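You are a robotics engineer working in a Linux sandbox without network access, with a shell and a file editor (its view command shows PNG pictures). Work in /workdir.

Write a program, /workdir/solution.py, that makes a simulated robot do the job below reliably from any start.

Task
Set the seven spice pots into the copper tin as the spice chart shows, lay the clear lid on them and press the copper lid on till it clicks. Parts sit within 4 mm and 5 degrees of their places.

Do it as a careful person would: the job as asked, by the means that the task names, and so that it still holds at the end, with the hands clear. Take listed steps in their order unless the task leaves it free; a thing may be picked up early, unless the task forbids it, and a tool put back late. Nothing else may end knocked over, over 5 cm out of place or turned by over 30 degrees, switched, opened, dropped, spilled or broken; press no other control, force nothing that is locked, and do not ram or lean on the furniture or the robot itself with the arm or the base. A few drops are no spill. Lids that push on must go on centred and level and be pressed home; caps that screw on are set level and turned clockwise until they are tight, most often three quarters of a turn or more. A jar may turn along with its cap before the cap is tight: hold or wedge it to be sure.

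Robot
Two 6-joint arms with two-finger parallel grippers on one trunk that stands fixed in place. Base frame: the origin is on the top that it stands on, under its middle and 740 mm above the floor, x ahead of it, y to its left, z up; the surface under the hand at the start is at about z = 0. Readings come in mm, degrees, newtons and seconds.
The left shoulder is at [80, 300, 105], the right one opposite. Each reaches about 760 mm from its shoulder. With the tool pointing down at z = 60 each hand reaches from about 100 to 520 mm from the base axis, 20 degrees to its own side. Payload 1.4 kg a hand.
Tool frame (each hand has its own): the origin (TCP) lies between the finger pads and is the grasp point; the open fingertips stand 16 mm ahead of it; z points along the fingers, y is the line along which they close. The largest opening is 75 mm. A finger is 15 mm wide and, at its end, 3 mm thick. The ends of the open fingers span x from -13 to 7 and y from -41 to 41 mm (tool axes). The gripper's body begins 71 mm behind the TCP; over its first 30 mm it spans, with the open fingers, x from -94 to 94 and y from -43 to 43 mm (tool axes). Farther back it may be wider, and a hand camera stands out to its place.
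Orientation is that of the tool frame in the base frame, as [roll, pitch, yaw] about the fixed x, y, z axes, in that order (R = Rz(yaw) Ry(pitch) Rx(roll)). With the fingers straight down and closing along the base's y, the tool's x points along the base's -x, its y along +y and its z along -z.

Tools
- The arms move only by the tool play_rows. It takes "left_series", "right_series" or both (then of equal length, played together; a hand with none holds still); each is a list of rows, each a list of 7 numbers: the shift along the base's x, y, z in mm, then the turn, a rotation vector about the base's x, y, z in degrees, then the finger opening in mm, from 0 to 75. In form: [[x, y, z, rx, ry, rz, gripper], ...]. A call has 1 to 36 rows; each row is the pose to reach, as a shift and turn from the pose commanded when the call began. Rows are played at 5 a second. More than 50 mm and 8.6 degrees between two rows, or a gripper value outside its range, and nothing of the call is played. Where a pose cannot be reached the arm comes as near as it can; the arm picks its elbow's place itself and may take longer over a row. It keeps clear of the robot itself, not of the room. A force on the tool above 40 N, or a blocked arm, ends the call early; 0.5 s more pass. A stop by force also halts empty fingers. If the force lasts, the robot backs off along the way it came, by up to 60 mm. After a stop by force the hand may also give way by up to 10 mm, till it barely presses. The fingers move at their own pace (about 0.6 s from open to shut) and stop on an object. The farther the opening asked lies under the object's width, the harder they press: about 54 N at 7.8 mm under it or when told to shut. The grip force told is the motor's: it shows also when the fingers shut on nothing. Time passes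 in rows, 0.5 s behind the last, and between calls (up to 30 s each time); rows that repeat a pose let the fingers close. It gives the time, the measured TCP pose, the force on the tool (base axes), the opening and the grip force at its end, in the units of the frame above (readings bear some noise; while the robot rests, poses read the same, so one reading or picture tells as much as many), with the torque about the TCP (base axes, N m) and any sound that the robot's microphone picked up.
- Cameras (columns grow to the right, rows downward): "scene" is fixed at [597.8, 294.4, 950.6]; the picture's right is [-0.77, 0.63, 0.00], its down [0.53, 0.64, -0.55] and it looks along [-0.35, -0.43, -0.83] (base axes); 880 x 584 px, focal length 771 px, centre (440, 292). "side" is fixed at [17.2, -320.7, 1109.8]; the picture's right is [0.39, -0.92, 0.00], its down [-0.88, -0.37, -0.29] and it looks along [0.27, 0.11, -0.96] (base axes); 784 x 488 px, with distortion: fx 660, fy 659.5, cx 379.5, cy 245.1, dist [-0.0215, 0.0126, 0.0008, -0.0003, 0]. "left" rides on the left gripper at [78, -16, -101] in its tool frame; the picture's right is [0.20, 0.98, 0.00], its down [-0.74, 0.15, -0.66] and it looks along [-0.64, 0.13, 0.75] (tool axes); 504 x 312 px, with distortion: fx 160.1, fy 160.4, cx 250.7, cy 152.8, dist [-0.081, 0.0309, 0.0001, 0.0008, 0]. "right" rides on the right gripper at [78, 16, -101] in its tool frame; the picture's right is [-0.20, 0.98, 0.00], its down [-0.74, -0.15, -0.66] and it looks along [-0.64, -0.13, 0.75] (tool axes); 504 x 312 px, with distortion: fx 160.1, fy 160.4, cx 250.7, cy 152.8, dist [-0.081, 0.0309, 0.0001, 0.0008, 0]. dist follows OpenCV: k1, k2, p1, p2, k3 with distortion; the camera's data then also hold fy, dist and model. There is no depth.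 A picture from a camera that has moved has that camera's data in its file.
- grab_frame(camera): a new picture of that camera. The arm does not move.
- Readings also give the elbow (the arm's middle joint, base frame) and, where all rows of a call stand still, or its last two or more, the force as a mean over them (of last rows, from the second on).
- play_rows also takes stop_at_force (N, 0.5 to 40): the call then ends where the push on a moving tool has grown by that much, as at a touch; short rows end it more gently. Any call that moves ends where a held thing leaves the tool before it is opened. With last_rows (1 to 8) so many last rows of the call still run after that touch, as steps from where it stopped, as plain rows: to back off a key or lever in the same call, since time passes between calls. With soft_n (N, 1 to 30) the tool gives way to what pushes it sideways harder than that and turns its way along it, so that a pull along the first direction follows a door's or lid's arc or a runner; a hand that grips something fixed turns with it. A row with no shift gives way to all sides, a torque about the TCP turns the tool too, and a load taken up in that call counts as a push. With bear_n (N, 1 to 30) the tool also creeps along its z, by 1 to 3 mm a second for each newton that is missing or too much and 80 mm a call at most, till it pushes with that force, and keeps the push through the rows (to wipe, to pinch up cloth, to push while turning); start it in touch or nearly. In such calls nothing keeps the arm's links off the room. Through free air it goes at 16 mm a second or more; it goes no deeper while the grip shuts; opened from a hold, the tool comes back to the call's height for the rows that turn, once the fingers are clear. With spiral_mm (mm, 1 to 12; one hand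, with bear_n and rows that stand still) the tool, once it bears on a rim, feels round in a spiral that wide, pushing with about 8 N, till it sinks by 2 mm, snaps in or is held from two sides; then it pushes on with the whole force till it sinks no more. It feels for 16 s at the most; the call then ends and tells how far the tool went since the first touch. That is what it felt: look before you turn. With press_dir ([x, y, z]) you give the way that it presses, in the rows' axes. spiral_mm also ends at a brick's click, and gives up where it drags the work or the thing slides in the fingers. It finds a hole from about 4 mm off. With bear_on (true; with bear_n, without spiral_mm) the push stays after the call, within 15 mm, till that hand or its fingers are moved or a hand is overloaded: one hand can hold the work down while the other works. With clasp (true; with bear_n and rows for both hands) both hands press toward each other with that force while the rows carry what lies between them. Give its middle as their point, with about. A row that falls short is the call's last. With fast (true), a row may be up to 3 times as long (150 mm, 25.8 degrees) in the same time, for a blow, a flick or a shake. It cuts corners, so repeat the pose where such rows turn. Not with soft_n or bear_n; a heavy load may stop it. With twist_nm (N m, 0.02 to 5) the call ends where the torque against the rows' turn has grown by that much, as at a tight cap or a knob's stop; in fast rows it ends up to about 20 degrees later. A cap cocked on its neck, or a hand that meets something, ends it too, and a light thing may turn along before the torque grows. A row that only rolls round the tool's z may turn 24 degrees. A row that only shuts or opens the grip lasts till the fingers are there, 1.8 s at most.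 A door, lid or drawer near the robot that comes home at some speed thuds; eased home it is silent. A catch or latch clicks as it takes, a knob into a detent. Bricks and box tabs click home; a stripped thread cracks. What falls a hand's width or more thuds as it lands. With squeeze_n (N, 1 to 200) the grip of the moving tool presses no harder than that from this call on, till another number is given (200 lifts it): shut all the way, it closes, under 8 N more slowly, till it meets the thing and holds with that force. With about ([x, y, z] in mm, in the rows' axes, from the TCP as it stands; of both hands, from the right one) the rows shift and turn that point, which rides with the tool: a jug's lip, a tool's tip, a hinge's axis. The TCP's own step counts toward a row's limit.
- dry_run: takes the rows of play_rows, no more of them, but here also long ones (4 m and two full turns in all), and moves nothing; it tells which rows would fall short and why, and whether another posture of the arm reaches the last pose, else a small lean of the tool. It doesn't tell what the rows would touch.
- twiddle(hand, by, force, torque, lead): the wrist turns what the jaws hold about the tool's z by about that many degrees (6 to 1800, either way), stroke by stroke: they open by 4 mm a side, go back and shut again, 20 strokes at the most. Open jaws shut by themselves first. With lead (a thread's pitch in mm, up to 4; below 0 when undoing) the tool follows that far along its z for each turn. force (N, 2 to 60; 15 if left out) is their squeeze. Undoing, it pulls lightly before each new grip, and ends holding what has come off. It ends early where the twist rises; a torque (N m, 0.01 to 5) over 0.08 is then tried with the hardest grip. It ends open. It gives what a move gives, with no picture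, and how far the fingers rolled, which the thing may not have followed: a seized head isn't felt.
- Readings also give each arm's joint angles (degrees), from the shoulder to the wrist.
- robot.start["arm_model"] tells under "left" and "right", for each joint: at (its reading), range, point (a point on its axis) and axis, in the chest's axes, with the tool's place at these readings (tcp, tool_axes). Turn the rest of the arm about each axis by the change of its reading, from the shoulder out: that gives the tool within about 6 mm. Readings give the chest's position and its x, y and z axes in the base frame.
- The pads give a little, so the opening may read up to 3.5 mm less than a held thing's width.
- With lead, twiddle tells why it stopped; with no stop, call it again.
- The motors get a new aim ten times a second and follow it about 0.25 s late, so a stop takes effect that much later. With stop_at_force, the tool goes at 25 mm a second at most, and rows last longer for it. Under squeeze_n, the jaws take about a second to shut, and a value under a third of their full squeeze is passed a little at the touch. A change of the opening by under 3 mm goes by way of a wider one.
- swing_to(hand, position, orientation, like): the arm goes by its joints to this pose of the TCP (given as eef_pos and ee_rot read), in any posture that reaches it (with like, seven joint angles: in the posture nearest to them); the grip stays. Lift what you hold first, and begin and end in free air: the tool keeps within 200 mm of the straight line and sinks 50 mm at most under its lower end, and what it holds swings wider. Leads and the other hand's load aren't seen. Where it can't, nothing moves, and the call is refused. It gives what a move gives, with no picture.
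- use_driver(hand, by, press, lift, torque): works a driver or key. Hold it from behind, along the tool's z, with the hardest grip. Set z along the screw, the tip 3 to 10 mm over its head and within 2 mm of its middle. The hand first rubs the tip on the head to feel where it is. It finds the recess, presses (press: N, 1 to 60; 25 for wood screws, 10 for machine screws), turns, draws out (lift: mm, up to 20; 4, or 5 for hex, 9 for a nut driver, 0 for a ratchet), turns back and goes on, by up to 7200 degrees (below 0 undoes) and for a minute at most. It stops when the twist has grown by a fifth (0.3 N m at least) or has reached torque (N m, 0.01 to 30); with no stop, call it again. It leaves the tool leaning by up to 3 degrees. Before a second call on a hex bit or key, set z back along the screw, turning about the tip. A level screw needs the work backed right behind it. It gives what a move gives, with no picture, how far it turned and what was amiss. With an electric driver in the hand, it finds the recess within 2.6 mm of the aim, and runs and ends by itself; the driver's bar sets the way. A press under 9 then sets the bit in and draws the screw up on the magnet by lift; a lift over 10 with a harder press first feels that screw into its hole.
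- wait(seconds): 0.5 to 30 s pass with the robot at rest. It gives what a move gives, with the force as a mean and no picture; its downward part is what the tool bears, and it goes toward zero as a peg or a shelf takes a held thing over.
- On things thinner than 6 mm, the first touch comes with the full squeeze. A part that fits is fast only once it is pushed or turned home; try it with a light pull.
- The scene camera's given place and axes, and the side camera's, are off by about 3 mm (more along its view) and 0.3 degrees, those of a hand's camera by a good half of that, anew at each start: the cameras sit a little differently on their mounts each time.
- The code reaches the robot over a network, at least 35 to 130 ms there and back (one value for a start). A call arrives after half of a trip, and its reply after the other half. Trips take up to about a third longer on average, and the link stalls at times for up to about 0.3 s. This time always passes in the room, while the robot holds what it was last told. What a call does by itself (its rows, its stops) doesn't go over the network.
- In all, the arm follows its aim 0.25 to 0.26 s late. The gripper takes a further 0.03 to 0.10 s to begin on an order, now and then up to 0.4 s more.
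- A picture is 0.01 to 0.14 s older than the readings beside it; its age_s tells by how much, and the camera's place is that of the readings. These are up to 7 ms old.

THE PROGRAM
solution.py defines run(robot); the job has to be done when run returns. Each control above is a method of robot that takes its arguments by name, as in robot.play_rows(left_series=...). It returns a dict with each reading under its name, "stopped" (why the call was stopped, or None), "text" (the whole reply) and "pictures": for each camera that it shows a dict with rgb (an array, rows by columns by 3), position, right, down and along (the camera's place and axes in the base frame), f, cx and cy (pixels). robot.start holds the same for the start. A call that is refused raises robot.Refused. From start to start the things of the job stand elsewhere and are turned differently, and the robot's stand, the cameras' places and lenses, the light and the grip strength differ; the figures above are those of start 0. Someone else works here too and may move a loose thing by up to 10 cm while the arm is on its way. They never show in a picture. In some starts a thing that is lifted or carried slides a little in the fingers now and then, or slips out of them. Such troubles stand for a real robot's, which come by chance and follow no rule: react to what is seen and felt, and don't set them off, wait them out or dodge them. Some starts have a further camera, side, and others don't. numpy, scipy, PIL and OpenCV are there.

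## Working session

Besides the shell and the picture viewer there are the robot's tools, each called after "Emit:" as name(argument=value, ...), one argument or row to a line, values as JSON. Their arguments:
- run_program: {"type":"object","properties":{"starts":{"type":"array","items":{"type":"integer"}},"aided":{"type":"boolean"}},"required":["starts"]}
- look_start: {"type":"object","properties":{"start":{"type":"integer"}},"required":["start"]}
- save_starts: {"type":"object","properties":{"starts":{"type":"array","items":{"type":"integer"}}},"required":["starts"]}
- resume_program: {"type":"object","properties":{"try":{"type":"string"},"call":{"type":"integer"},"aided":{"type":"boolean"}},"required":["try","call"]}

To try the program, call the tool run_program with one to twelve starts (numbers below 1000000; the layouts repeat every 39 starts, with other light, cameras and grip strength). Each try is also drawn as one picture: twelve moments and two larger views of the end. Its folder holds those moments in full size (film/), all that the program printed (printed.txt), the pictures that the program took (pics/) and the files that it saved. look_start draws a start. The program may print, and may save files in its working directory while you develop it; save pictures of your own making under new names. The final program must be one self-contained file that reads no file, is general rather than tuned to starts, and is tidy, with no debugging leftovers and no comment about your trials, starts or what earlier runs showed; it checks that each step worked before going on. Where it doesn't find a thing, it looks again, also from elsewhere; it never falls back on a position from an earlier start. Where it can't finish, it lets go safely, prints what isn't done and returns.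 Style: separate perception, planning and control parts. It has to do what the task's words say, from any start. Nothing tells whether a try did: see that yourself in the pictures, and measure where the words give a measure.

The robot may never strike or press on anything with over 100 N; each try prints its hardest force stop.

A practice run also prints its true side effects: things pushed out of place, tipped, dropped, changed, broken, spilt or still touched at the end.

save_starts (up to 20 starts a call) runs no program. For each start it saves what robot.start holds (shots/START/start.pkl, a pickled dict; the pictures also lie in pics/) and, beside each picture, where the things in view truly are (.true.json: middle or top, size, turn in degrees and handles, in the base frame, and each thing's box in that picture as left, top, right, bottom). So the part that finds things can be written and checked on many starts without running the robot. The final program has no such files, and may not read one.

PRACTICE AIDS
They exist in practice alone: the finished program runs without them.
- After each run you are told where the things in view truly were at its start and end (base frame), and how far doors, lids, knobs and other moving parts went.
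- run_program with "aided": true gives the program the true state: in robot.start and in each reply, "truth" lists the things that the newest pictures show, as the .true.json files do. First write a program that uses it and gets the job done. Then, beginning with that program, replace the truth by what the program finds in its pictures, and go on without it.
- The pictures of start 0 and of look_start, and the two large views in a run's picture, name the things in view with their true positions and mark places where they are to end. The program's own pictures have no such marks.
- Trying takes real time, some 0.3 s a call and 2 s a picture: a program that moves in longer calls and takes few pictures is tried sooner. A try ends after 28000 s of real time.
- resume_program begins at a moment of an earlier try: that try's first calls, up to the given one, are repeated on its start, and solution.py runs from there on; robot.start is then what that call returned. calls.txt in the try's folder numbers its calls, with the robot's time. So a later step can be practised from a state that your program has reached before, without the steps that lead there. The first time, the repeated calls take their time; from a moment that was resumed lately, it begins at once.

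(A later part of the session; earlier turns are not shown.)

Emit:
run_program(
  starts=[0,2,3,4,6,11,27,32,33,37],
  aided=true,
)

```text
start 0: the program ran to its end; ended at 409 s after 373 calls; force stops 0; side effects: none; picture: runs/025_start0/film.png
truly, at the start (base frame, mm): copper spice tin middle [240.0, -192.0, 33.0], turned -172.0 degrees; salt pot middle [417.0, -271.0, 28.0], turned 27.0 degrees; turmeric pot middle [409.0, -30.0, 28.0], turned 39.0 degrees; chilli pot middle [477.0, -469.0, 28.0], turned 9.0 degrees; fennel pot middle [182.0, -31.0, 28.0], turned 112.0 degrees; mustard pot middle [144.0, -428.0, 24.0], turned 54.0 degrees; dry mango pot middle [288.0, -50.0, 28.0], turned -90.0 degrees; cumin pot middle [436.0, -147.0, 28.0], turned 69.0 degrees; clear inner lid middle [343.0, 129.0, 19.0], turned -91.0 degrees; copper window lid middle [310.0, -505.0, 32.0], turned -90.0 degrees; teak board middle [330.0, -200.0, 5.0], turned -90.0 degrees; spice chart middle [615.0, -211.0, 133.0], turned -91.0 degrees; saffron napkin middle [596.0, 191.0, 18.0], its own corners [[677.0, 276.0, 1.0], [582.0, 244.0, 1.0], [526.0, 193.0, 1.0], [648.0, 109.0, 2.0]], 30% lying open
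truly, at the end (base frame, mm): copper spice tin middle [241.0, -192.0, 33.0], turned -172.0 degrees; salt pot middle [242.0, -194.0, 32.0], turned 51.0 degrees; turmeric pot middle [292.0, -162.0, 32.0], turned 112.0 degrees; chilli pot middle [292.0, -222.0, 32.0], turned 8.0 degrees; fennel pot middle [242.0, -250.0, 32.0], turned 70.0 degrees; mustard pot middle [190.0, -222.0, 32.0], turned -157.0 degrees; dry mango pot middle [190.0, -164.0, 32.0], turned -54.0 degrees; cumin pot middle [240.0, -135.0, 32.0], turned 92.0 degrees; clear inner lid middle [241.0, -192.0, 59.0], turned -114.0 degrees; copper window lid middle [241.0, -192.0, 69.0], turned -18.0 degrees; teak board middle [330.0, -200.0, 5.0], turned -90.0 degrees; saffron napkin middle [596.0, 191.0, 18.0], its own corners [[677.0, 276.0, 1.0], [582.0, 244.0, 1.0], [526.0, 193.0, 1.0], [648.0, 109.0, 2.0]], 30% lying open; red checked tea towel middle [409.0, -745.0, 27.0], its own corners [[535.0, -781.0, 5.0], [433.0, -744.0, 1.0], [270.0, -705.0, 3.0], [407.0, -672.0, 1.0]], 18% lying open; spice chart middle [615.0, -211.0, 133.0], turned -91.0 degrees
real 530 cpu 31

start 2: the program ran to its end; ended at 460 s after 418 calls; force stops 0; side effects: none; picture: runs/025_start2/film.png
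truly, at the start (base frame, mm): copper spice tin middle [213.0, 81.0, 33.0], turned -177.0 degrees; salt pot middle [398.0, -45.0, 28.0], turned -33.0 degrees; turmeric pot middle [427.0, 161.0, 28.0], turned -153.0 degrees; chilli pot middle [469.0, 50.0, 28.0], turned 80.0 degrees; fennel pot middle [111.0, -100.0, 18.0], turned 148.0 degrees; mustard pot middle [409.0, -135.0, 28.0], turned -179.0 degrees; dry mango pot middle [235.0, 366.0, 28.0], turned 179.0 degrees; cumin pot middle [452.0, -302.0, 28.0], turned 103.0 degrees; clear inner lid middle [384.0, 325.0, 19.0], turned 107.0 degrees; copper window lid middle [257.0, -304.0, 32.0], turned -69.0 degrees; saffron napkin middle [596.0, 391.0, 18.0], its own corners [[677.0, 476.0, 1.0], [582.0, 444.0, 1.0], [526.0, 393.0, 1.0], [648.0, 309.0, 2.0]], 30% lying open; red checked tea towel middle [409.0, -545.0, 27.0], its own corners [[535.0, -581.0, 5.0], [433.0, -544.0, 1.0], [270.0, -505.0, 3.0], [407.0, -472.0, 1.0]], 18% lying open; teak board middle [330.0, 0.0, 5.0], turned -90.0 degrees; spice chart middle [610.0, 0.0, 133.0], turned -90.0 degrees
truly, at the end (base frame, mm): copper spice tin middle [213.0, 81.0, 33.0], turned -177.0 degrees; salt pot middle [215.0, 81.0, 32.0], turned 3.0 degrees; turmeric pot middle [263.0, 109.0, 32.0], turned -177.0 degrees; chilli pot middle [264.0, 53.0, 32.0], turned 145.0 degrees; fennel pot middle [214.0, 23.0, 32.0], turned 79.0 degrees; mustard pot middle [163.0, 52.0, 32.0], turned -89.0 degrees; dry mango pot middle [163.0, 111.0, 32.0], turned -136.0 degrees; cumin pot middle [216.0, 139.0, 32.0], turned -75.0 degrees; clear inner lid middle [213.0, 81.0, 59.0], turned 47.0 degrees; copper window lid middle [213.0, 81.0, 69.0], turned 33.0 degrees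; red checked tea towel middle [409.0, -545.0, 27.0], its own corners [[535.0, -581.0, 5.0], [433.0, -544.0, 1.0], [270.0, -505.0, 3.0], [407.0, -472.0, 1.0]], 18% lying open; saffron napkin middle [596.0, 391.0, 18.0], its own corners [[677.0, 476.0, 1.0], [582.0, 444.0, 1.0], [526.0, 393.0, 1.0], [648.0, 309.0, 2.0]], 30% lying open; teak board middle [330.0, 0.0, 5.0], turned -90.0 degrees
turmeric: it slipped out of the fingers
real 600 cpu 40

start 3: the program ran to its end; ended at 428 s after 298 calls; force stops 0; side effects: none; picture: runs/025_start3/film.png
truly, at the start (base frame, mm): copper spice tin middle [290.0, -100.0, 33.0], turned -90.0 degrees; salt pot middle [145.0, -243.0, 24.0], turned -75.0 degrees; turmeric pot middle [457.0, 44.0, 28.0], turned -125.0 degrees; chilli pot middle [457.0, -162.0, 28.0], turned 15.0 degrees; fennel pot middle [130.0, -122.0, 18.0], turned 166.0 degrees; mustard pot middle [142.0, -340.0, 24.0], turned -92.0 degrees; dry mango pot middle [146.0, 3.0, 25.0], turned 102.0 degrees; cumin pot middle [372.0, -250.0, 28.0], turned -90.0 degrees; clear inner lid middle [274.0, 212.0, 19.0], turned -7.0 degrees; copper window lid middle [310.0, -405.0, 32.0], turned -90.0 degrees; saffron napkin middle [596.0, 291.0, 18.0], its own corners [[677.0, 376.0, 1.0], [582.0, 344.0, 1.0], [526.0, 293.0, 1.0], [648.0, 209.0, 2.0]], 30% lying open; teak board middle [330.0, -100.0, 5.0], turned -90.0 degrees; spice chart middle [610.0, -100.0, 133.0], turned -90.0 degrees; red checked tea towel middle [409.0, -645.0, 27.0], its own corners [[535.0, -681.0, 5.0], [433.0, -644.0, 1.0], [270.0, -605.0, 3.0], [407.0, -572.0, 1.0]], 18% lying open
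truly, at the end (base frame, mm): copper spice tin middle [290.0, -100.0, 33.0], turned -90.0 degrees; salt pot middle [290.0, -100.0, 32.0], turned -104.0 degrees; turmeric pot middle [340.0, -70.0, 32.0], turned -101.0 degrees; chilli pot middle [341.0, -129.0, 32.0], turned 51.0 degrees; fennel pot middle [291.0, -157.0, 32.0], turned 112.0 degrees; mustard pot middle [142.0, -340.0, 24.0], turned -92.0 degrees; dry mango pot middle [240.0, -71.0, 32.0], turned 24.0 degrees; cumin pot middle [291.0, -41.0, 32.0], turned 107.0 degrees; clear inner lid middle [274.0, 212.0, 19.0], turned -7.0 degrees; copper window lid middle [310.0, -405.0, 32.0], turned -90.0 degrees; red checked tea towel middle [409.0, -645.0, 27.0], its own corners [[535.0, -681.0, 5.0], [433.0, -644.0, 1.0], [270.0, -605.0, 3.0], [407.0, -572.0, 1.0]], 18% lying open; saffron napkin middle [596.0, 291.0, 18.0], its own corners [[677.0, 376.0, 1.0], [582.0, 344.0, 1.0], [526.0, 293.0, 1.0], [648.0, 209.0, 2.0]], 30% lying open; teak board middle [330.0, -100.0, 5.0], turned -90.0 degrees
fennel: it is no longer under the hand
mustard: found no way to get a hand to it
mustard: found no way to get a hand to it
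mustard: found no way to get a hand to it
mustard: found no way to get a hand to it
mustard: found no way to get a hand to it
mustard: found no way to get a hand to it
mustard: found no way to get a hand to it
mustard: found no way to get a hand to it
mustard: found no way to get a hand to it
mustard: found no way to get a hand to it
mustard: found no way to get a hand to it
mustard: found no way to get a hand to it
mustard: found no way to get a hand to it
mustard: found no way to get a hand to it
Stopped, mustard: found no way to get a hand to it. Not done: mustard, clear lid, copper lid.
real 600 cpu 130

start 4: the program ran to its end; ended at 447 s after 377 calls; force stops 0; side effects: none; picture: runs/025_start4/film.png
truly, at the start (base frame, mm): copper spice tin middle [290.0, 0.0, 33.0], turned -90.0 degrees; salt pot middle [142.0, -32.0, 24.0], turned -92.0 degrees; turmeric pot middle [361.0, 138.0, 28.0], turned 170.0 degrees; chilli pot middle [195.0, -148.0, 28.0], turned -147.0 degrees; fennel pot middle [194.0, 178.0, 28.0], turned 83.0 degrees; mustard pot middle [148.0, -244.0, 25.0], turned 129.0 degrees; dry mango pot middle [288.0, 150.0, 28.0], turned -90.0 degrees; cumin pot middle [470.0, 47.0, 28.0], turned -85.0 degrees; clear inner lid middle [241.0, 357.0, 19.0], turned 162.0 degrees; copper window lid middle [384.0, -304.0, 32.0], turned -96.0 degrees; saffron napkin middle [596.0, 391.0, 18.0], its own corners [[677.0, 476.0, 1.0], [582.0, 444.0, 1.0], [526.0, 393.0, 1.0], [648.0, 309.0, 2.0]], 30% lying open; red checked tea towel middle [409.0, -545.0, 27.0], its own corners [[535.0, -581.0, 5.0], [433.0, -544.0, 1.0], [270.0, -505.0, 3.0], [407.0, -472.0, 1.0]], 18% lying open; teak board middle [330.0, 0.0, 5.0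], turned -90.0 degrees; spice chart middle [624.0, -13.0, 133.0], turned -90.0 degrees
truly, at the end (base frame, mm): copper spice tin middle [290.0, 0.0, 33.0], turned -90.0 degrees; salt pot middle [291.0, -1.0, 32.0], turned -116.0 degrees; turmeric pot middle [341.0, 28.0, 32.0], turned 170.0 degrees; chilli pot middle [341.0, -29.0, 32.0], turned -129.0 degrees; fennel pot middle [290.0, -59.0, 32.0], turned 143.0 degrees; mustard pot middle [239.0, -29.0, 32.0], turned 148.0 degrees; dry mango pot middle [241.0, 30.0, 32.0], turned 37.0 degrees; cumin pot middle [292.0, 59.0, 32.0], turned -87.0 degrees; clear inner lid middle [290.0, -1.0, 59.0], turned 89.0 degrees; copper window lid middle [290.0, 0.0, 69.0], turned -24.0 degrees; red checked tea towel middle [409.0, -545.0, 27.0], its own corners [[535.0, -581.0, 5.0], [433.0, -544.0, 1.0], [270.0, -505.0, 3.0], [407.0, -472.0, 1.0]], 18% lying open; teak board middle [330.0, 0.0, 5.0], turned -90.0 degrees; saffron napkin middle [596.0, 391.0, 18.0], its own corners [[677.0, 476.0, 1.0], [582.0, 444.0, 1.0], [526.0, 393.0, 1.0], [648.0, 309.0, 2.0]], 30% lying open
real 587 cpu 44

start 6: the program ran to its end; ended at 469 s after 392 calls; force stops 0; side effects: none; picture: runs/025_start6/film.png
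truly, at the start (base frame, mm): copper spice tin middle [290.0, -200.0, 33.0], turned -90.0 degrees; salt pot middle [428.0, -184.0, 28.0], turned -178.0 degrees; turmeric pot middle [164.0, 0.0, 28.0], turned 67.0 degrees; chilli pot middle [474.0, -353.0, 28.0], turned -90.0 degrees; fennel pot middle [116.0, -157.0, 18.0], turned 7.0 degrees; mustard pot middle [150.0, -391.0, 25.0], turned 122.0 degrees; dry mango pot middle [275.0, -40.0, 28.0], turned 2.0 degrees; cumin pot middle [372.0, -350.0, 28.0], turned -90.0 degrees; clear inner lid middle [310.0, 100.0, 19.0], turned -90.0 degrees; copper window lid middle [382.0, -511.0, 32.0], turned 78.0 degrees; teak board middle [330.0, -200.0, 5.0], turned -90.0 degrees; spice chart middle [610.0, -200.0, 133.0], turned -90.0 degrees; saffron napkin middle [596.0, 191.0, 18.0], its own corners [[677.0, 276.0, 1.0], [582.0, 244.0, 1.0], [526.0, 193.0, 1.0], [648.0, 109.0, 2.0]], 30% lying open
truly, at the end (base frame, mm): copper spice tin middle [296.0, -196.0, 33.0], turned -93.0 degrees; salt pot middle [297.0, -198.0, 32.0], turned 179.0 degrees; turmeric pot middle [348.0, -168.0, 32.0], turned 76.0 degrees; chilli pot middle [348.0, -223.0, 32.0], turned -93.0 degrees; fennel pot middle [295.0, -255.0, 32.0], turned -88.0 degrees; mustard pot middle [245.0, -226.0, 32.0], turned -45.0 degrees; dry mango pot middle [247.0, -167.0, 32.0], turned 32.0 degrees; cumin pot middle [297.0, -138.0, 32.0], turned -51.0 degrees; clear inner lid middle [297.0, -197.0, 59.0], turned -126.0 degrees; copper window lid middle [296.0, -196.0, 69.0], turned 129.0 degrees; teak board middle [330.0, -200.0, 5.0], turned -90.0 degrees; saffron napkin middle [596.0, 191.0, 18.0], its own corners [[677.0, 276.0, 1.0], [582.0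, 244.0, 1.0], [526.0, 193.0, 1.0], [648.0, 109.0, 2.0]], 30% lying open; red checked tea towel middle [409.0, -745.0, 27.0], its own corners [[535.0, -781.0, 5.0], [433.0, -744.0, 1.0], [270.0, -705.0, 3.0], [407.0, -672.0, 1.0]], 18% lying open; spice chart middle [610.0, -200.0, 133.0], turned -90.0 degrees
salt: found no way to get a hand to it
real 659 cpu 47

start 11: the program ran to its end; ended at 443 s after 342 calls; force stops 0; side effects: none; picture: runs/025_start11/film.png
truly, at the start (base frame, mm): copper spice tin middle [289.0, -106.0, 33.0], turned -90.0 degrees; salt pot middle [244.0, -253.0, 28.0], turned -56.0 degrees; turmeric pot middle [264.0, 53.0, 28.0], turned 42.0 degrees; chilli pot middle [471.0, 27.0, 28.0], turned -5.0 degrees; fennel pot middle [160.0, -237.0, 28.0], turned -90.0 degrees; mustard pot middle [145.0, -360.0, 25.0], turned 113.0 degrees; dry mango pot middle [451.0, -84.0, 28.0], turned -36.0 degrees; cumin pot middle [441.0, -203.0, 28.0], turned -177.0 degrees; clear inner lid middle [360.0, 248.0, 19.0], turned -102.0 degrees; copper window lid middle [308.0, -412.0, 32.0], turned -90.0 degrees; saffron napkin middle [595.0, 291.0, 18.0], its own corners [[679.0, 376.0, 1.0], [582.0, 344.0, 1.0], [527.0, 293.0, 1.0], [647.0, 209.0, 6.0]], 29% lying open; teak board middle [329.0, -107.0, 5.0], turned -90.0 degrees; spice chart middle [619.0, -131.0, 133.0], turned -88.0 degrees; red checked tea towel middle [409.0, -645.0, 27.0], its own corners [[535.0, -681.0, 5.0], [433.0, -644.0, 1.0], [270.0, -605.0, 3.0], [407.0, -572.0, 1.0]], 18% lying open
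truly, at the end (base frame, mm): copper spice tin middle [292.0, -101.0, 33.0], turned -92.0 degrees; salt pot middle [291.0, -103.0, 32.0], turned -27.0 degrees; turmeric pot middle [343.0, -74.0, 32.0], turned 107.0 degrees; chilli pot middle [342.0, -132.0, 32.0], turned -36.0 degrees; fennel pot middle [291.0, -160.0, 32.0], turned -19.0 degrees; mustard pot middle [240.0, -130.0, 32.0], turned 150.0 degrees; dry mango pot middle [242.0, -72.0, 32.0], turned -91.0 degrees; cumin pot middle [294.0, -45.0, 32.0], turned -147.0 degrees; clear inner lid middle [291.0, -103.0, 59.0], turned -155.0 degrees; copper window lid middle [292.0, -101.0, 69.0], turned -25.0 degrees; red checked tea towel middle [409.0, -645.0, 27.0], its own corners [[535.0, -681.0, 5.0], [433.0, -644.0, 1.0], [270.0, -605.0, 3.0], [407.0, -572.0, 1.0]], 18% lying open; saffron napkin middle [595.0, 291.0, 18.0], its own corners [[679.0, 376.0, 1.0], [582.0, 344.0, 1.0], [527.0, 293.0, 1.0], [647.0, 209.0, 6.0]], 29% lying open; teak board middle [329.0, -107.0, 5.0], turned -90.0 degrees
mustard: the fingers did not get down to it
salt: found no way to get a hand to it
real 632 cpu 88

start 27: the program ran to its end; ended at 447 s after 416 calls; force stops 0; side effects: none; picture: runs/025_start27/film.png
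truly, at the start (base frame, mm): copper spice tin middle [406.0, -65.0, 33.0], turned -177.0 degrees; salt pot middle [253.0, 13.0, 28.0], turned 39.0 degrees; turmeric pot middle [461.0, 111.0, 28.0], turned -135.0 degrees; chilli pot middle [354.0, -242.0, 28.0], turned 52.0 degrees; fennel pot middle [146.0, 162.0, 25.0], turned 96.0 degrees; mustard pot middle [263.0, -130.0, 28.0], turned -93.0 degrees; dry mango pot middle [134.0, -48.0, 18.0], turned -171.0 degrees; cumin pot middle [207.0, -263.0, 28.0], turned -156.0 degrees; clear inner lid middle [361.0, 309.0, 19.0], turned 95.0 degrees; copper window lid middle [382.0, -416.0, 32.0], turned 90.0 degrees; saffron napkin middle [596.0, 341.0, 18.0], its own corners [[677.0, 426.0, 1.0], [582.0, 394.0, 1.0], [526.0, 343.0, 1.0], [648.0, 259.0, 2.0]], 30% lying open; teak board middle [330.0, -50.0, 5.0], turned -90.0 degrees; red checked tea towel middle [409.0, -595.0, 27.0], its own corners [[535.0, -631.0, 5.0], [433.0, -594.0, 1.0], [270.0, -555.0, 3.0], [407.0, -522.0, 1.0]], 18% lying open; spice chart middle [618.0, -33.0, 133.0], turned -90.0 degrees
truly, at the end (base frame, mm): copper spice tin middle [406.0, -65.0, 33.0], turned -177.0 degrees; salt pot middle [406.0, -66.0, 32.0], turned 56.0 degrees; turmeric pot middle [457.0, -36.0, 32.0], turned -129.0 degrees; chilli pot middle [457.0, -94.0, 32.0], turned 118.0 degrees; fennel pot middle [407.0, -124.0, 32.0], turned 152.0 degrees; mustard pot middle [357.0, -95.0, 32.0], turned -15.0 degrees; dry mango pot middle [358.0, -37.0, 32.0], turned 144.0 degrees; cumin pot middle [407.0, -6.0, 32.0], turned -29.0 degrees; clear inner lid middle [405.0, -66.0, 59.0], turned 144.0 degrees; copper window lid middle [406.0, -65.0, 69.0], turned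 -166.0 degrees; red checked tea towel middle [409.0, -595.0, 27.0], its own corners [[535.0, -631.0, 5.0], [433.0, -594.0, 1.0], [270.0, -555.0, 3.0], [407.0, -522.0, 1.0]], 18% lying open; saffron napkin middle [596.0, 341.0, 18.0], its own corners [[677.0, 426.0, 1.0], [582.0, 394.0, 1.0], [526.0, 343.0, 1.0], [648.0, 259.0, 2.0]], 30% lying open; teak board middle [330.0, -50.0, 5.0], turned -90.0 degrees
salt: it is no longer under the hand
clear lid: the tin is not where it was
real 614 cpu 38

start 32: the program ran to its end; ended at 447 s after 385 calls; force stops 0; side effects: none; picture: runs/025_start32/film.png
truly, at the start (base frame, mm): copper spice tin middle [290.0, 0.0, 33.0], turned -90.0 degrees; salt pot middle [115.0, -99.0, 18.0], turned -163.0 degrees; turmeric pot middle [144.0, 231.0, 24.0], turned 83.0 degrees; chilli pot middle [450.0, -71.0, 28.0], turned 93.0 degrees; fennel pot middle [243.0, 145.0, 28.0], turned -92.0 degrees; mustard pot middle [246.0, -158.0, 28.0], turned 156.0 degrees; dry mango pot middle [142.0, 22.0, 24.0], turned -151.0 degrees; cumin pot middle [399.0, -155.0, 28.0], turned 164.0 degrees; clear inner lid middle [348.0, 329.0, 19.0], turned 164.0 degrees; copper window lid middle [376.0, -312.0, 32.0], turned -4.0 degrees; saffron napkin middle [596.0, 391.0, 18.0], its own corners [[677.0, 476.0, 1.0], [582.0, 444.0, 1.0], [526.0, 393.0, 1.0], [648.0, 309.0, 2.0]], 30% lying open; red checked tea towel middle [409.0, -545.0, 27.0], its own corners [[535.0, -581.0, 5.0], [433.0, -544.0, 1.0], [270.0, -505.0, 3.0], [407.0, -472.0, 1.0]], 18% lying open; teak board middle [330.0, 0.0, 5.0], turned -90.0 degrees; spice chart middle [613.0, -23.0, 133.0], turned -90.0 degrees
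truly, at the end (base frame, mm): copper spice tin middle [290.0, 0.0, 33.0], turned -90.0 degrees; salt pot middle [289.0, 0.0, 32.0], turned 172.0 degrees; turmeric pot middle [341.0, 29.0, 32.0], turned 150.0 degrees; chilli pot middle [342.0, -28.0, 32.0], turned 113.0 degrees; fennel pot middle [291.0, -58.0, 32.0], turned -38.0 degrees; mustard pot middle [239.0, -29.0, 32.0], turned -124.0 degrees; dry mango pot middle [239.0, 29.0, 32.0], turned 123.0 degrees; cumin pot middle [290.0, 57.0, 32.0], turned -14.0 degrees; clear inner lid middle [291.0, -1.0, 59.0], turned 105.0 degrees; copper window lid middle [290.0, 0.0, 69.0], turned 66.0 degrees; red checked tea towel middle [409.0, -545.0, 27.0], its own corners [[535.0, -581.0, 5.0], [433.0, -544.0, 1.0], [270.0, -505.0, 3.0], [407.0, -472.0, 1.0]], 18% lying open; teak board middle [330.0, 0.0, 5.0], turned -90.0 degrees; saffron napkin middle [596.0, 391.0, 18.0], its own corners [[677.0, 476.0, 1.0], [582.0, 444.0, 1.0], [526.0, 393.0, 1.0], [648.0, 309.0, 2.0]], 30% lying open
copper lid: it slipped out of the fingers
real 562 cpu 35

start 33: the program ran to its end; ended at 446 s after 385 calls; force stops 0; side effects: none; picture: runs/025_start33/film.png
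truly, at the start (base frame, mm): copper spice tin middle [282.0, -1.0, 33.0], turned -90.0 degrees; salt pot middle [120.0, -65.0, 18.0], turned -36.0 degrees; turmeric pot middle [416.0, 147.0, 28.0], turned 93.0 degrees; chilli pot middle [448.0, -36.0, 28.0], turned -14.0 degrees; fennel pot middle [126.0, 60.0, 18.0], turned -147.0 degrees; mustard pot middle [134.0, -214.0, 24.0], turned 69.0 degrees; dry mango pot middle [136.0, 170.0, 24.0], turned 60.0 degrees; cumin pot middle [452.0, -233.0, 28.0], turned 48.0 degrees; clear inner lid middle [268.0, 343.0, 19.0], turned 124.0 degrees; copper window lid middle [300.0, -307.0, 32.0], turned -90.0 degrees; saffron napkin middle [595.0, 391.0, 18.0], its own corners [[681.0, 476.0, 1.0], [582.0, 444.0, 1.0], [525.0, 391.0, 1.0], [648.0, 310.0, 3.0]], 29% lying open; red checked tea towel middle [409.0, -545.0, 27.0], its own corners [[535.0, -581.0, 5.0], [433.0, -544.0, 1.0], [270.0, -505.0, 3.0], [407.0, -472.0, 1.0]], 18% lying open; teak board middle [322.0, -2.0, 5.0], turned -90.0 degrees; spice chart middle [619.0, 0.0, 133.0], turned -88.0 degrees
truly, at the end (base frame, mm): copper spice tin middle [282.0, -1.0, 33.0], turned -90.0 degrees; salt pot middle [283.0, -2.0, 32.0], turned -60.0 degrees; turmeric pot middle [332.0, 28.0, 32.0], turned 71.0 degrees; chilli pot middle [333.0, -30.0, 32.0], turned -7.0 degrees; fennel pot middle [284.0, -60.0, 32.0], turned -93.0 degrees; mustard pot middle [234.0, -29.0, 32.0], turned 104.0 degrees; dry mango pot middle [234.0, 28.0, 32.0], turned -74.0 degrees; cumin pot middle [284.0, 57.0, 32.0], turned -144.0 degrees; clear inner lid middle [282.0, -3.0, 59.0], turned 57.0 degrees; copper window lid middle [282.0, -1.0, 69.0], turned -18.0 degrees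; red checked tea towel middle [409.0, -545.0, 27.0], its own corners [[535.0, -581.0, 5.0], [433.0, -544.0, 1.0], [270.0, -505.0, 3.0], [407.0, -472.0, 1.0]], 18% lying open; teak board middle [322.0, -2.0, 5.0], turned -90.0 degrees; saffron napkin middle [595.0, 391.0, 18.0], its own corners [[681.0, 476.0, 1.0], [582.0, 444.0, 1.0], [525.0, 391.0, 1.0], [648.0, 310.0, 3.0]], 29% lying open
fennel: it slipped out of the fingers
clear lid: it slipped out of the fingers
real 571 cpu 38

start 37: the program ran to its end; ended at 382 s after 335 calls; force stops 0; side effects: none; picture: runs/025_start37/film.png
truly, at the start (base frame, mm): copper spice tin middle [221.0, -201.0, 33.0], turned 5.0 degrees; salt pot middle [456.0, -392.0, 28.0], turned -144.0 degrees; turmeric pot middle [462.0, -97.0, 28.0], turned 84.0 degrees; chilli pot middle [440.0, -252.0, 28.0], turned 122.0 degrees; fennel pot middle [366.0, -132.0, 28.0], turned -106.0 degrees; mustard pot middle [165.0, -378.0, 28.0], turned 68.0 degrees; dry mango pot middle [129.0, -43.0, 18.0], turned 113.0 degrees; cumin pot middle [190.0, -475.0, 28.0], turned -16.0 degrees; clear inner lid middle [363.0, 115.0, 19.0], turned -25.0 degrees; copper window lid middle [391.0, -553.0, 32.0], turned -80.0 degrees; teak board middle [330.0, -200.0, 5.0], turned -90.0 degrees; spice chart middle [617.0, -251.0, 133.0], turned -89.0 degrees; saffron napkin middle [596.0, 191.0, 18.0], its own corners [[677.0, 276.0, 1.0], [582.0, 244.0, 1.0], [526.0, 193.0, 1.0], [648.0, 109.0, 2.0]], 30% lying open
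truly, at the end (base frame, mm): copper spice tin middle [221.0, -204.0, 33.0], turned 3.0 degrees; salt pot middle [226.0, -204.0, 32.0], turned -113.0 degrees; turmeric pot middle [273.0, -175.0, 32.0], turned -171.0 degrees; chilli pot middle [271.0, -235.0, 32.0], turned -176.0 degrees; fennel pot middle [222.0, -261.0, 32.0], turned -119.0 degrees; mustard pot middle [171.0, -232.0, 32.0], turned 131.0 degrees; dry mango pot middle [171.0, -174.0, 32.0], turned -90.0 degrees; cumin pot middle [223.0, -146.0, 32.0], turned 84.0 degrees; clear inner lid middle [363.0, 115.0, 19.0], turned -25.0 degrees; copper window lid middle [391.0, -553.0, 32.0], turned -80.0 degrees; teak board middle [330.0, -200.0, 5.0], turned -90.0 degrees; saffron napkin middle [596.0, 191.0, 18.0], its own corners [[677.0, 276.0, 1.0], [582.0, 244.0, 1.0], [526.0, 193.0, 1.0], [648.0, 109.0, 2.0]], 30% lying open; red checked tea towel middle [409.0, -745.0, 27.0], its own corners [[535.0, -781.0, 5.0], [433.0, -744.0, 1.0], [270.0, -705.0, 3.0], [407.0, -672.0, 1.0]], 18% lying open; spice chart middle [617.0, -251.0, 133.0], turned -89.0 degrees
salt: it slipped out of the fingers
dry mango: it slipped out of the fingers
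salt: found no way to get a hand to it
salt: found no way to get a hand to it
salt: found no way to get a hand to it
salt: found no way to get a hand to it
salt: found no way to get a hand to it
salt: found no way to get a hand to it
salt: found no way to get a hand to it
salt: found no way to get a hand to it
salt: found no way to get a hand to it
salt: found no way to get a hand to it
salt: found no way to get a hand to it
salt: found no way to get a hand to it
salt: found no way to get a hand to it
salt: found no way to get a hand to it
Stopped, salt: found no way to get a hand to it. Not done: clear lid, copper lid.
real 518 cpu 53
```

```bash
cd /workdir/dev; python3 ev.py 25
```

```text
start0 err [2.2 1.  1.1 1.1 1.6 1.3 1.1]
    199 PUSH cumin right dir [1.  0.1] est [-5.2 -0.4] true [-3.  -1.2] => est [-1.5 -0. ] true [ 0.  -0.2]
    244 PUSH dry mango right dir [-0.3  0.9] est [ 0.8 -2.4] true [ 1.4 -2.1] => est [-0.6  0.1] true [ 0.4 -0.1]
    254 STANCE mustard head 30 up 4 tip 0 gaps [ 0.6 -1.2] tip [ -3.8  -0.2 -10.7]
    298 PUSH fennel right dir [-0.9  0.3] est [ 3.1 -0.6] true [ 5.  -0.8] => est [0.9 0.5] true [2.  0.2]
    322 PUSH dry mango right dir [-0.1 -1. ] est [-0.1  3.5] true [1.4 2.9] => est [-0.2 -0.8] true [ 0.4 -1.1]
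    328 F [-1.4, -1.5, 0.2] w 42.0 ['the right forearm leant on something, up to 4 N']
    335 F [0.9, 1.9, -0.1] w 21.4 ['the right forearm leant on something, up to 8 N']
    367 F [0.4, -0.8, 23.1] w 21.5 ['heard: snap']
start11 err [2.2 1.3 1.9 2.2 3.  0.4 1.6]
    177 PUSH cumin right dir [ 1.  -0.2] est [-5.5  2.4] true [-3.  -0.2] => est [ 0.1 -1.7] true [ 2.  -1.2]
    204 PLAN mustard [ 134.9 -361.    42.3  -17.8    0.3] right cost 11.0 lean -12 open 75 q [-79. -23. 146.  66.  71.   8.] via [ 207.8 -
    206 DRY 207 right hand would fall short: row 3, 4 (row 3: the arm would meet the robot's body; short by 10.0 mm and 0.0 degrees; no cl
    206 PLAN mustard [ 134.6 -360.4   42.4  -17.7    0.3] right cost 11.5 lean -36 open 75 q [-39.  -3. 134.  70.  86. -13.] via [207.8  1
    209 DRY 210 right hand would fall short: row 4 (row 4: the arm would meet the robot's body; short by 9.0 mm and 0.0 degrees; no clear 
    209 PLAN mustard [ 134.6 -360.4   42.5  -17.7    0.3] right cost 13.8 lean -48 open 75 q [-29.   8. 131.  73.  92. -13.] via [207.8  1
    217 F [-0.7, 0.8, 0.7] w 74.5 ['stopped in row 7 (right hand): the force on the tool changed by as much as was asked']
    218 SETBACK the fingers did not get down to it
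    218 PLAN mustard [ 134.5 -360.8   42.4  -17.7    0.4] right cost 12.7 lean -36 open 75 q [-51.   1. 133.  71.  81.  -9.] via [207.8  1
    220 DRY 221 right hand would fall short: row 4 (row 4: the arm would meet the robot's body; short by 8.0 mm and 0.0 degrees; no clear 
    220 PLAN mustard [ 134.7 -360.7   42.5  -17.7    0.4] right cost 13.4 lean -24 open 75 q [-82.  -8. 142.  68.  69.   6.] via [ 207.8 -
    223 DRY 224 right hand would fall short: row 3, 4 (row 3: the arm would meet the robot's body; short by 9.0 mm and 0.0 degrees; no cle
    223 PLAN mustard [ 134.7 -360.7   42.5  -17.7    0.4] right cost 12.4 lean -36 open 75 q [-67.   4. 134.  71.  74.  -4.] via [207.8  1
    226 DRY 227 right hand would fall short: row 4 (row 4: the arm would meet the robot's body; short by 18.0 mm and 0.0 degrees; no clear
    226 PLAN mustard [ 134.7 -360.7   42.5  -17.7    0.4] right cost 14.5 lean -48 open 75 q [-41.  11. 129.  75.  86. -11.] via [207.8  1
    237 STANCE mustard head 162 up 4 tip 8 gaps [25.4 21.8] tip [ -7.6  -0.  -11.9]
    238 F [-1.8, -1.0, -0.5] w 53.9 ['right hand out of reach, approached as far as the arm can: row 12 (row 12: joint 4 at its end (1 is at the sho']
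    239 F [0.0, -0.5, -0.4] w 53.9 ['right hand out of reach, approached as far as the arm can: row 1 (row 1: joint 4 at its end (1 is at the shoul']
    240 DRY 241 right hand would fall short: row 1, 2, 3, 4, 5, 6, 7, 8, 9, 10, 11, 12, 13, 14, 15, 16, 17, 18, 19, 20, 21, 22, 23 (row 1:
    240 STANCE mustard head -174 up 6 tip 16 gaps [19.8 13.6] tip [ -7.6   0.  -11.8]
    242 F [-1.5, -0.8, -0.3] w 53.9 ['right hand out of reach, approached as far as the arm can: row 1 (row 1: joint 4 at its end (1 is at the shoul']
    243 F [-2.1, -1.6, -0.6] w 53.9 ['right hand out of reach, approached as far as the arm can: row 1 (row 1: joint 4 at its end (1 is at the shoul']
    244 DRY 245 right hand would fall short: row 10, 11, 12, 13, 14, 15, 16, 17, 18, 19, 20, 21, 22, 23 (row 10: joint 6 at its end (1 is 
    244 STANCE mustard head 150 up 6 tip 16 gaps [25.3 23.2] tip [ -7.7   0.  -11.8]
    246 F [-2.3, -1.3, -1.1] w 53.9 ['right hand out of reach, approached as far as the arm can: row 1 (row 1: joint 4 at its end (1 is at the shoul']
    247 F [-1.3, -0.5, -0.9] w 53.9 ['right hand out of reach, approached as far as the arm can: row 1 (row 1: joint 4 at its end (1 is at the shoul']
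    248 DRY 249 right hand would fall short: row 1, 2, 3, 4, 5, 6, 7, 8, 9, 10, 11, 12, 13, 14, 15, 16, 17, 18, 19, 20, 21 (row 1: joint 4
    248 STANCE mustard head -48 up 6 tip 16 gaps [2.4 2.8] tip [ -7.7   0.1 -11.7]
    272 STANCE mustard head 30 up 2 tip 0 gaps [4.7 2.1] tip [-3.1  0.  -9.2]
    289 PLAN none salt
    291 SETBACK found no way to get a hand to it
    336 F [-0.2, -0.9, 23.8] w 21.7 ['heard: snap']
start2 err [2.  1.  1.3 1.2 3.  1.  0.4]
    137 SETBACK it slipped out of the fingers
    188 PUSH turmeric left dir [ 0.2 -1. ] est [0.4 3.6] true [-0.4 -0.1] => est [-1.5 -0.3] true [-0.4 -1.1]
    244 PUSH cumin right dir [ 1.  -0.2] est [-3.9  0.6] true [-4.   0.8] => est [ 1.7 -0.6] true [ 3.  -0.2]
    285 STANCE mustard head 30 up 4 tip 0 gaps [ 2.5 -0.2] tip [ -3.4  -0.2 -10.1]
    324 PUSH fennel right dir [-0.9  0.4] est [ 2.1 -1.2] true [ 3.  -0.8] => est [ 0.4 -0.5] true [1.  0.2]
    350 PUSH cumin left dir [-1.  -0.2] est [ 2.2 -1. ] true [ 3.  -0.2] => est [ 1.5 -0.4] true [ 3.  -1.2]
    366 PUSH dry mango left dir [-0.2 -1. ] est [-0.8  2.8] true [0.4 1.9] => est [-0.1  0.2] true [ 0.4 -0.1]
    412 F [0.3, -1.8, 23.6] w 21.5 ['heard: snap']
start27 err [1.  1.3 0.6 0.6 1.3 2.6 1.7]
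    29 LOST {'salt'}
    29 SETBACK it is no longer under the hand
    128 PLAN turmeric [458.5 109.7  46.   -0.1   0. ] left cost 2.9 lean 10 open 75 q [ 26.  40.  66.  65.  86. -21.] via [432.2  68.6  46
    232 PUSH cumin right dir [ 1.  -0.2] est [-3.6  0.8] true [-4.   0.8] => est [-0.3  0.3] true [1.  0.8]
    277 STANCE mustard head 30 up 0 tip 0 gaps [3.8 0.7] tip [ -3.6  -0.1 -10.1]
    310 LOST {'tin'}
    321 LOST {'tin'}
    335 LOST {'tin'}
    343 SETBACK the tin is not where it was
    386 LOST {'tin'}
    410 F [-0.3, -0.5, 24.8] w 21.3 ['heard: snap']
start3 err [  0.    1.6   0.6   1.    1.3   0.4 232.4]
    16 LOST {'salt'}
    41 LOST {'mustard'}
    64 LOST {'fennel'}
    64 SETBACK it is no longer under the hand
    214 PUSH cumin right dir [ 1. -0.] est [-3.9  0. ] true [-4.   0.8] => est [0.2 1. ] true [0.  0.8]
    241 PLAN mustard [ 136.1 -338.2   43.3  -15.3    0.4] right cost 16.1 lean -48 open 75 q [-15.   7. 133.  73.  94.  -8.] via [207.8  1
    243 DRY 244 right hand would fall short: row 4 (row 4: the arm would meet the robot's body; short by 11.0 mm and 4.0 degrees; no clear
    243 PLAN mustard [ 135.9 -340.9   42.   -15.2    0.7] right cost 17.4 lean -48 open 75 q [-49.  13. 132.  74.  78.  -4.] via [207.8  1
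    245 F [-2.0, 0.2, -0.2] w 75.0 ['right hand out of reach, approached as far as the arm can: row 2 (row 2: joint 4 at its end (1 is at the shoul']
    246 DRY 247 right hand would fall short: row 9 (row 9: the arm would meet the robot's body; short by 9.0 mm and 7.0 degrees; no clear 
    246 PLAN mustard [ 135.9 -340.4   42.2  -15.2    0.6] right cost 17.7 lean -48 open 75 q [ -6.   6. 134.  72.  98.  -9.] via [207.8  1
    249 DRY 250 right hand would fall short: row 5 (row 5: the arm would meet the robot's body; short by 11.0 mm and 3.0 degrees; no clear
    249 PLAN mustard [ 136.  -340.6   42.2  -15.2    0.6] right cost 21.3 lean -48 open 69 q [-32.  10. 131.  74.  86.  -6.] via [207.8  1
    251 F [-1.7, -0.1, 0.1] w 69.0 ['right hand out of reach, approached as far as the arm can: row 4 (row 4: joint 4 at its end (1 is at the shoul']
    252 DRY 253 right hand would fall short: row 6 (row 6: the arm would meet the robot's body; short by 4.0 mm and 2.0 degrees; no clear 
    252 PLAN mustard [ 136.  -340.4   42.3  -15.2    0.6] right cost 21.8 lean -48 open 75 q [-19.   8. 132.  73.  92.  -8.] via [207.8  1
    254 F [-0.5, 0.3, 0.6] w 75.0 ['right hand out of reach, approached as far as the arm can: row 5 (row 5: joint 4 at its end (1 is at the shoul']
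    255 DRY 256 right hand would fall short: row 3, 4 (row 3: the arm would meet the robot's body; short by 13.0 mm and 0.0 degrees; no cl
    255 PLAN mustard [ 135.9 -340.4   42.3  -15.1    0.6] right cost 24.0 lean -48 open 75 q [-53.  13. 132.  74.  77.  -3.] via [207.8  1
    257 F [-1.5, 0.2, -1.1] w 75.0 ['right hand out of reach, approached as far as the arm can: row 2 (row 2: joint 4 at its end (1 is at the shoul']
    258 DRY 259 right hand would fall short: row 3, 4, 5, 6 (row 3: the arm would meet the robot's body; short by 4.0 mm and 3.0 degrees; 
    258 PLAN mustard [ 135.8 -340.4   42.3  -15.1    0.6] right cost 24.9 lean -48 open 75 q [-11.   6. 133.  73.  96.  -9.] via [207.8  1
    261 DRY 262 right hand would fall short: row 6 (row 6: the arm would meet the robot's body; short by 8.0 mm and 2.0 degrees; no clear 
    261 PLAN mustard [ 135.8 -340.5   42.3  -15.1    0.6] right cost 26.4 lean -48 open 75 q [-36.  11. 131.  74.  84.  -6.] via [207.8  1
    263 F [-1.3, -0.4, -1.1] w 75.0 ['right hand out of reach, approached as far as the arm can: row 2 (row 2: joint 4 at its end (1 is at the shoul']
    264 DRY 265 right hand would fall short: row 7 (row 7: the arm would meet the robot's body; short by 4.0 mm and 2.0 degrees; no clear 
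    264 SETBACK found no way to get a hand to it
    264 PLAN mustard [ 135.8 -340.4   42.4  -15.1    0.6] right cost 28.1 lean -48 open 75 q [-24.   9. 132.  74.  90.  -7.] via [207.8  1
    266 F [0.7, 0.4, -0.1] w 75.0 ['right hand out of reach, approached as far as the arm can: row 1 (row 1: joint 4 at its end (1 is at the shoul']
    267 DRY 268 right hand would fall short: row 5 (row 5: the arm would meet the robot's body; short by 7.0 mm and 2.0 degrees; no clear 
    267 PLAN mustard [ 135.7 -340.4   42.4  -15.1    0.6] right cost 30.5 lean -48 open 75 q [-57.  14. 133.  74.  75.  -3.] via [207.8  1
    269 F [-1.6, -0.4, -0.9] w 75.0 ['right hand out of reach, approached as far as the arm can: row 1 (row 1: joint 4 at its end (1 is at the shoul']
    270 DRY 271 right hand would fall short: row 9, 10 (row 9: the arm would meet the robot's body; short by 4.0 mm and 3.0 degrees; no cl
    270 PLAN none mustard
    273 SETBACK found no way to get a hand to it
    273 PLAN none mustard
    275 SETBACK found no way to get a hand to it
    275 PLAN none mustard
    277 SETBACK found no way to get a hand to it
    277 PLAN none mustard
    279 SETBACK found no way to get a hand to it
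    279 PLAN none mustard
    281 SETBACK found no way to get a hand to it
    281 PLAN none mustard
    283 SETBACK found no way to get a hand to it
    283 PLAN none mustard
    285 SETBACK found no way to get a hand to it
    285 PLAN none mustard
    287 SETBACK found no way to get a hand to it
    287 PLAN none mustard
    289 SETBACK found no way to get a hand to it
    289 PLAN none mustard
    291 SETBACK found no way to get a hand to it
    291 PLAN none mustard
    293 SETBACK found no way to get a hand to it
    293 PLAN none mustard
    295 SETBACK found no way to get a hand to it
    295 PLAN none mustard
    297 SETBACK found no way to get a hand to it
    297 SETBACK mustard: found no way to get a hand to it
start32 err [1.  1.  1.9 0.6 1.2 0.6 0.6]
    20 LOST {'salt'}
    120 PLAN turmeric [137.7 229.8  41.7 -16.2   0.8] left cost 3.9 lean -24 open 75 q [ 32. -16. 139.  66.  89.  21.] via [207.8 120.4  4
    184 PUSH chilli right dir [-0.7 -0.7] est [1.6 1.8] true [1.6 1.1] => est [1.3 0.4] true [1.6 1.1]
    242 PUSH cumin right dir [ 1. -0.] est [-3.5  0.1] true [-4.  -0.2] => est [-0.7 -1.6] true [ 0.  -1.2]
    286 STANCE mustard head 30 up 2 tip 0 gaps [4.7 1.7] tip [-3.4  0.  -8.9]
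    319 PUSH fennel right dir [-1.   0.1] est [ 2.4 -0.3] true [2.  0.2] => est [0.5 0.7] true [1.  0.2]
    356 SETBACK it slipped out of the fingers
    379 F [0.4, -1.0, 23.8] w 21.4 ['heard: snap']
start33 err [1.4 2.2 0.6 0.4 2.  2.4 2.6]
    67 SETBACK it slipped out of the fingers
    104 PUSH fennel right dir [0.9 0.4] est [-1.5 -2.5] true [ 1.  -0.8] => est [ 0.5 -0.6] true [ 1.  -0.8]
    182 PUSH turmeric right dir [ 0.3 -1. ] est [-0.7  2.6] true [-0.4 -0.1] => est [-1.9  0.8] true [-0.4 -0.1]
    237 PUSH cumin right dir [ 1.  -0.1] est [-4.   0.3] true [-4.  -0.2] => est [1.  0.3] true [ 2.  -0.2]
    270 PLAN mustard [ 126.9 -216.2   41.6  -16.3    1.3] right cost 4.8 lean -12 open 75 q [ 54. -23. 141.  64.  99.  26.] via [ 207.8 -1
    281 STANCE mustard head 0 up 0 tip 0 gaps [12.5 11.3] tip [ -1.3  -0.1 -12.2]
    302 STANCE mustard head 30 up 0 tip 0 gaps [4. 1.] tip [-3.6 -0.  -9. ]
    335 SETBACK it slipped out of the fingers
    379 F [-0.1, -1.9, 23.8] w 21.6 ['heard: snap']
start37 err [5.  1.6 1.9 1.6 2.  1.  1.2]
    47 SETBACK it slipped out of the fingers
    185 PUSH cumin right dir [ 1.  -0.3] est [-5.9  1.8] true [-4.  -0.2] => est [-0.5 -1.3] true [ 2.  -0.2]
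    196 SETBACK it slipped out of the fingers
    238 STANCE mustard head -24 up 6 tip 0 gaps [ 0.7 -2.5] tip [  1.8   0.1 -10.6]
    270 PUSH dry mango right dir [-0.3 -1. ] est [0.3 3.5] true [1.4 4.9] => est [ 0.4 -0.1] true [0.4 0.9]
    288 PUSH fennel right dir [1.  0.3] est [-2.4  0.4] true [-2.   0.2] => est [0.2 1. ] true [1.  1.2]
    306 PUSH turmeric right dir [-0.6  0.8] est [ 2.5 -4.4] true [ 3.6 -4.1] => est [0.9 0.4] true [ 1.6 -0.1]
    306 PLAN none salt
    308 SETBACK found no way to get a hand to it
    308 PLAN none salt
    310 SETBACK found no way to get a hand to it
    310 PLAN none salt
    312 SETBACK found no way to get a hand to it
    312 PLAN none salt
    314 SETBACK found no way to get a hand to it
    314 PLAN none salt
    316 SETBACK found no way to get a hand to it
    316 PLAN none salt
    318 SETBACK found no way to get a hand to it
    318 PLAN none salt
    320 SETBACK found no way to get a hand to it
    320 PLAN none salt
    322 SETBACK found no way to get a hand to it
    322 PLAN none salt
    324 SETBACK found no way to get a hand to it
    324 PLAN none salt
    326 SETBACK found no way to get a hand to it
    326 PLAN none salt
    328 SETBACK found no way to get a hand to it
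    328 PLAN none salt
    330 SETBACK found no way to get a hand to it
    330 PLAN none salt
    332 SETBACK found no way to get a hand to it
    332 PLAN none salt
    334 SETBACK found no way to get a hand to it
    334 SETBACK salt: found no way to get a hand to it
start4 err [1.4 0.8 0.6 1.3 2.2 1.7 0.6]
    112 PUSH salt right dir [-1.   0.1] est [ 2.6 -0.3] true [ 3. -1.] => est [0.4 0. ] true [ 1. -1.]
    221 PUSH cumin right dir [ 1. -0.] est [-4.4  0.1] true [-4.   0.8] => est [1.2 1.3] true [3.  0.8]
    253 PLAN mustard [ 137.6 -242.7   42.6  -19.7    1.1] right cost 5.5 lean -24 open 75 q [ 31. -20. 141.  66.  93.  21.] via [ 207.8 -1
    265 STANCE mustard head -30 up 0 tip 0 gaps [34.3 28.3] tip [ -4.5  -0.1 -12.7]
    286 STANCE mustard head 30 up 2 tip 0 gaps [5.3 2.5] tip [-3.9  0.  -9.9]
    328 PUSH cumin left dir [-1.  -0.2] est [2.5 0.6] true [3.  0.8] => est [1.2 0.7] true [2.  0.8]
    371 F [-0.3, 1.8, 24.9] w 21.6 ['heard: snap']
start6 err [2.2 1.3 2.6 1.9 1.  1.4 1.1]
    58 LOST {'mustard'}
    190 PUSH cumin right dir [1.  0.2] est [-3.8 -0.8] true [-4.  -1.2] => est [ 0.  -0.2] true [ 0.  -0.2]
    222 DRY 223 right hand would fall short: row 3, 4 (row 3: the arm would meet the robot's body; short by 17.0 mm and 0.0 degrees; no cl
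    222 PLAN mustard [ 145.9 -394.9   43.4  -20.7    0.8] right cost 7.7 lean -12 open 75 q [-85. -14. 142.  62.  67.  13.] via [207.8 -86
    225 DRY 226 right hand would fall short: row 4 (row 4: the arm would meet the robot's body; short by 8.0 mm and 0.0 degrees; no clear 
    225 PLAN mustard [ 145.7 -394.4   43.7  -20.7    0.7] right cost 8.4 lean -12 open 75 q [-40. -31. 144.  61.  85. -40.] via [207.8 -86
    236 STANCE mustard head 120 up 0 tip 0 gaps [49.3 50. ] tip [ -1.4  -0.  -11.6]
    237 F [0.0, -0.3, 0.0] w 54.1 ["right hand out of reach, approached as far as the arm can: row 2 (row 2: the arm would meet the robot's body"]
    261 STANCE mustard head 24 up 4 tip 0 gaps [3.4 0.7] tip [ -3.9   0.2 -11.1]
    281 PLAN none salt
    283 SETBACK found no way to get a hand to it
    307 PUSH chilli right dir [0.4 0.9] est [-1.9 -3.1] true [-1.4 -1.9] => est [1.  1.2] true [1.6 2.1]
    323 PUSH dry mango right dir [-0.2 -1. ] est [0.7 3.5] true [1.4 4.9] => est [0.9 0.2] true [0.4 0.9]
    346 PUSH cumin right dir [-1.  -0.1] est [ 2.5 -0.1] true [ 3.  -0.2] => est [0.1 0.3] true [ 1.  -0.2]
    386 F [1.0, 0.3, 2.7] w 21.4 ['the right tool went since the first touch: [-0.3, -0.2, -1.3]', 'heard: snap', 'stopped in row 6 (right hand): it sank and 
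```

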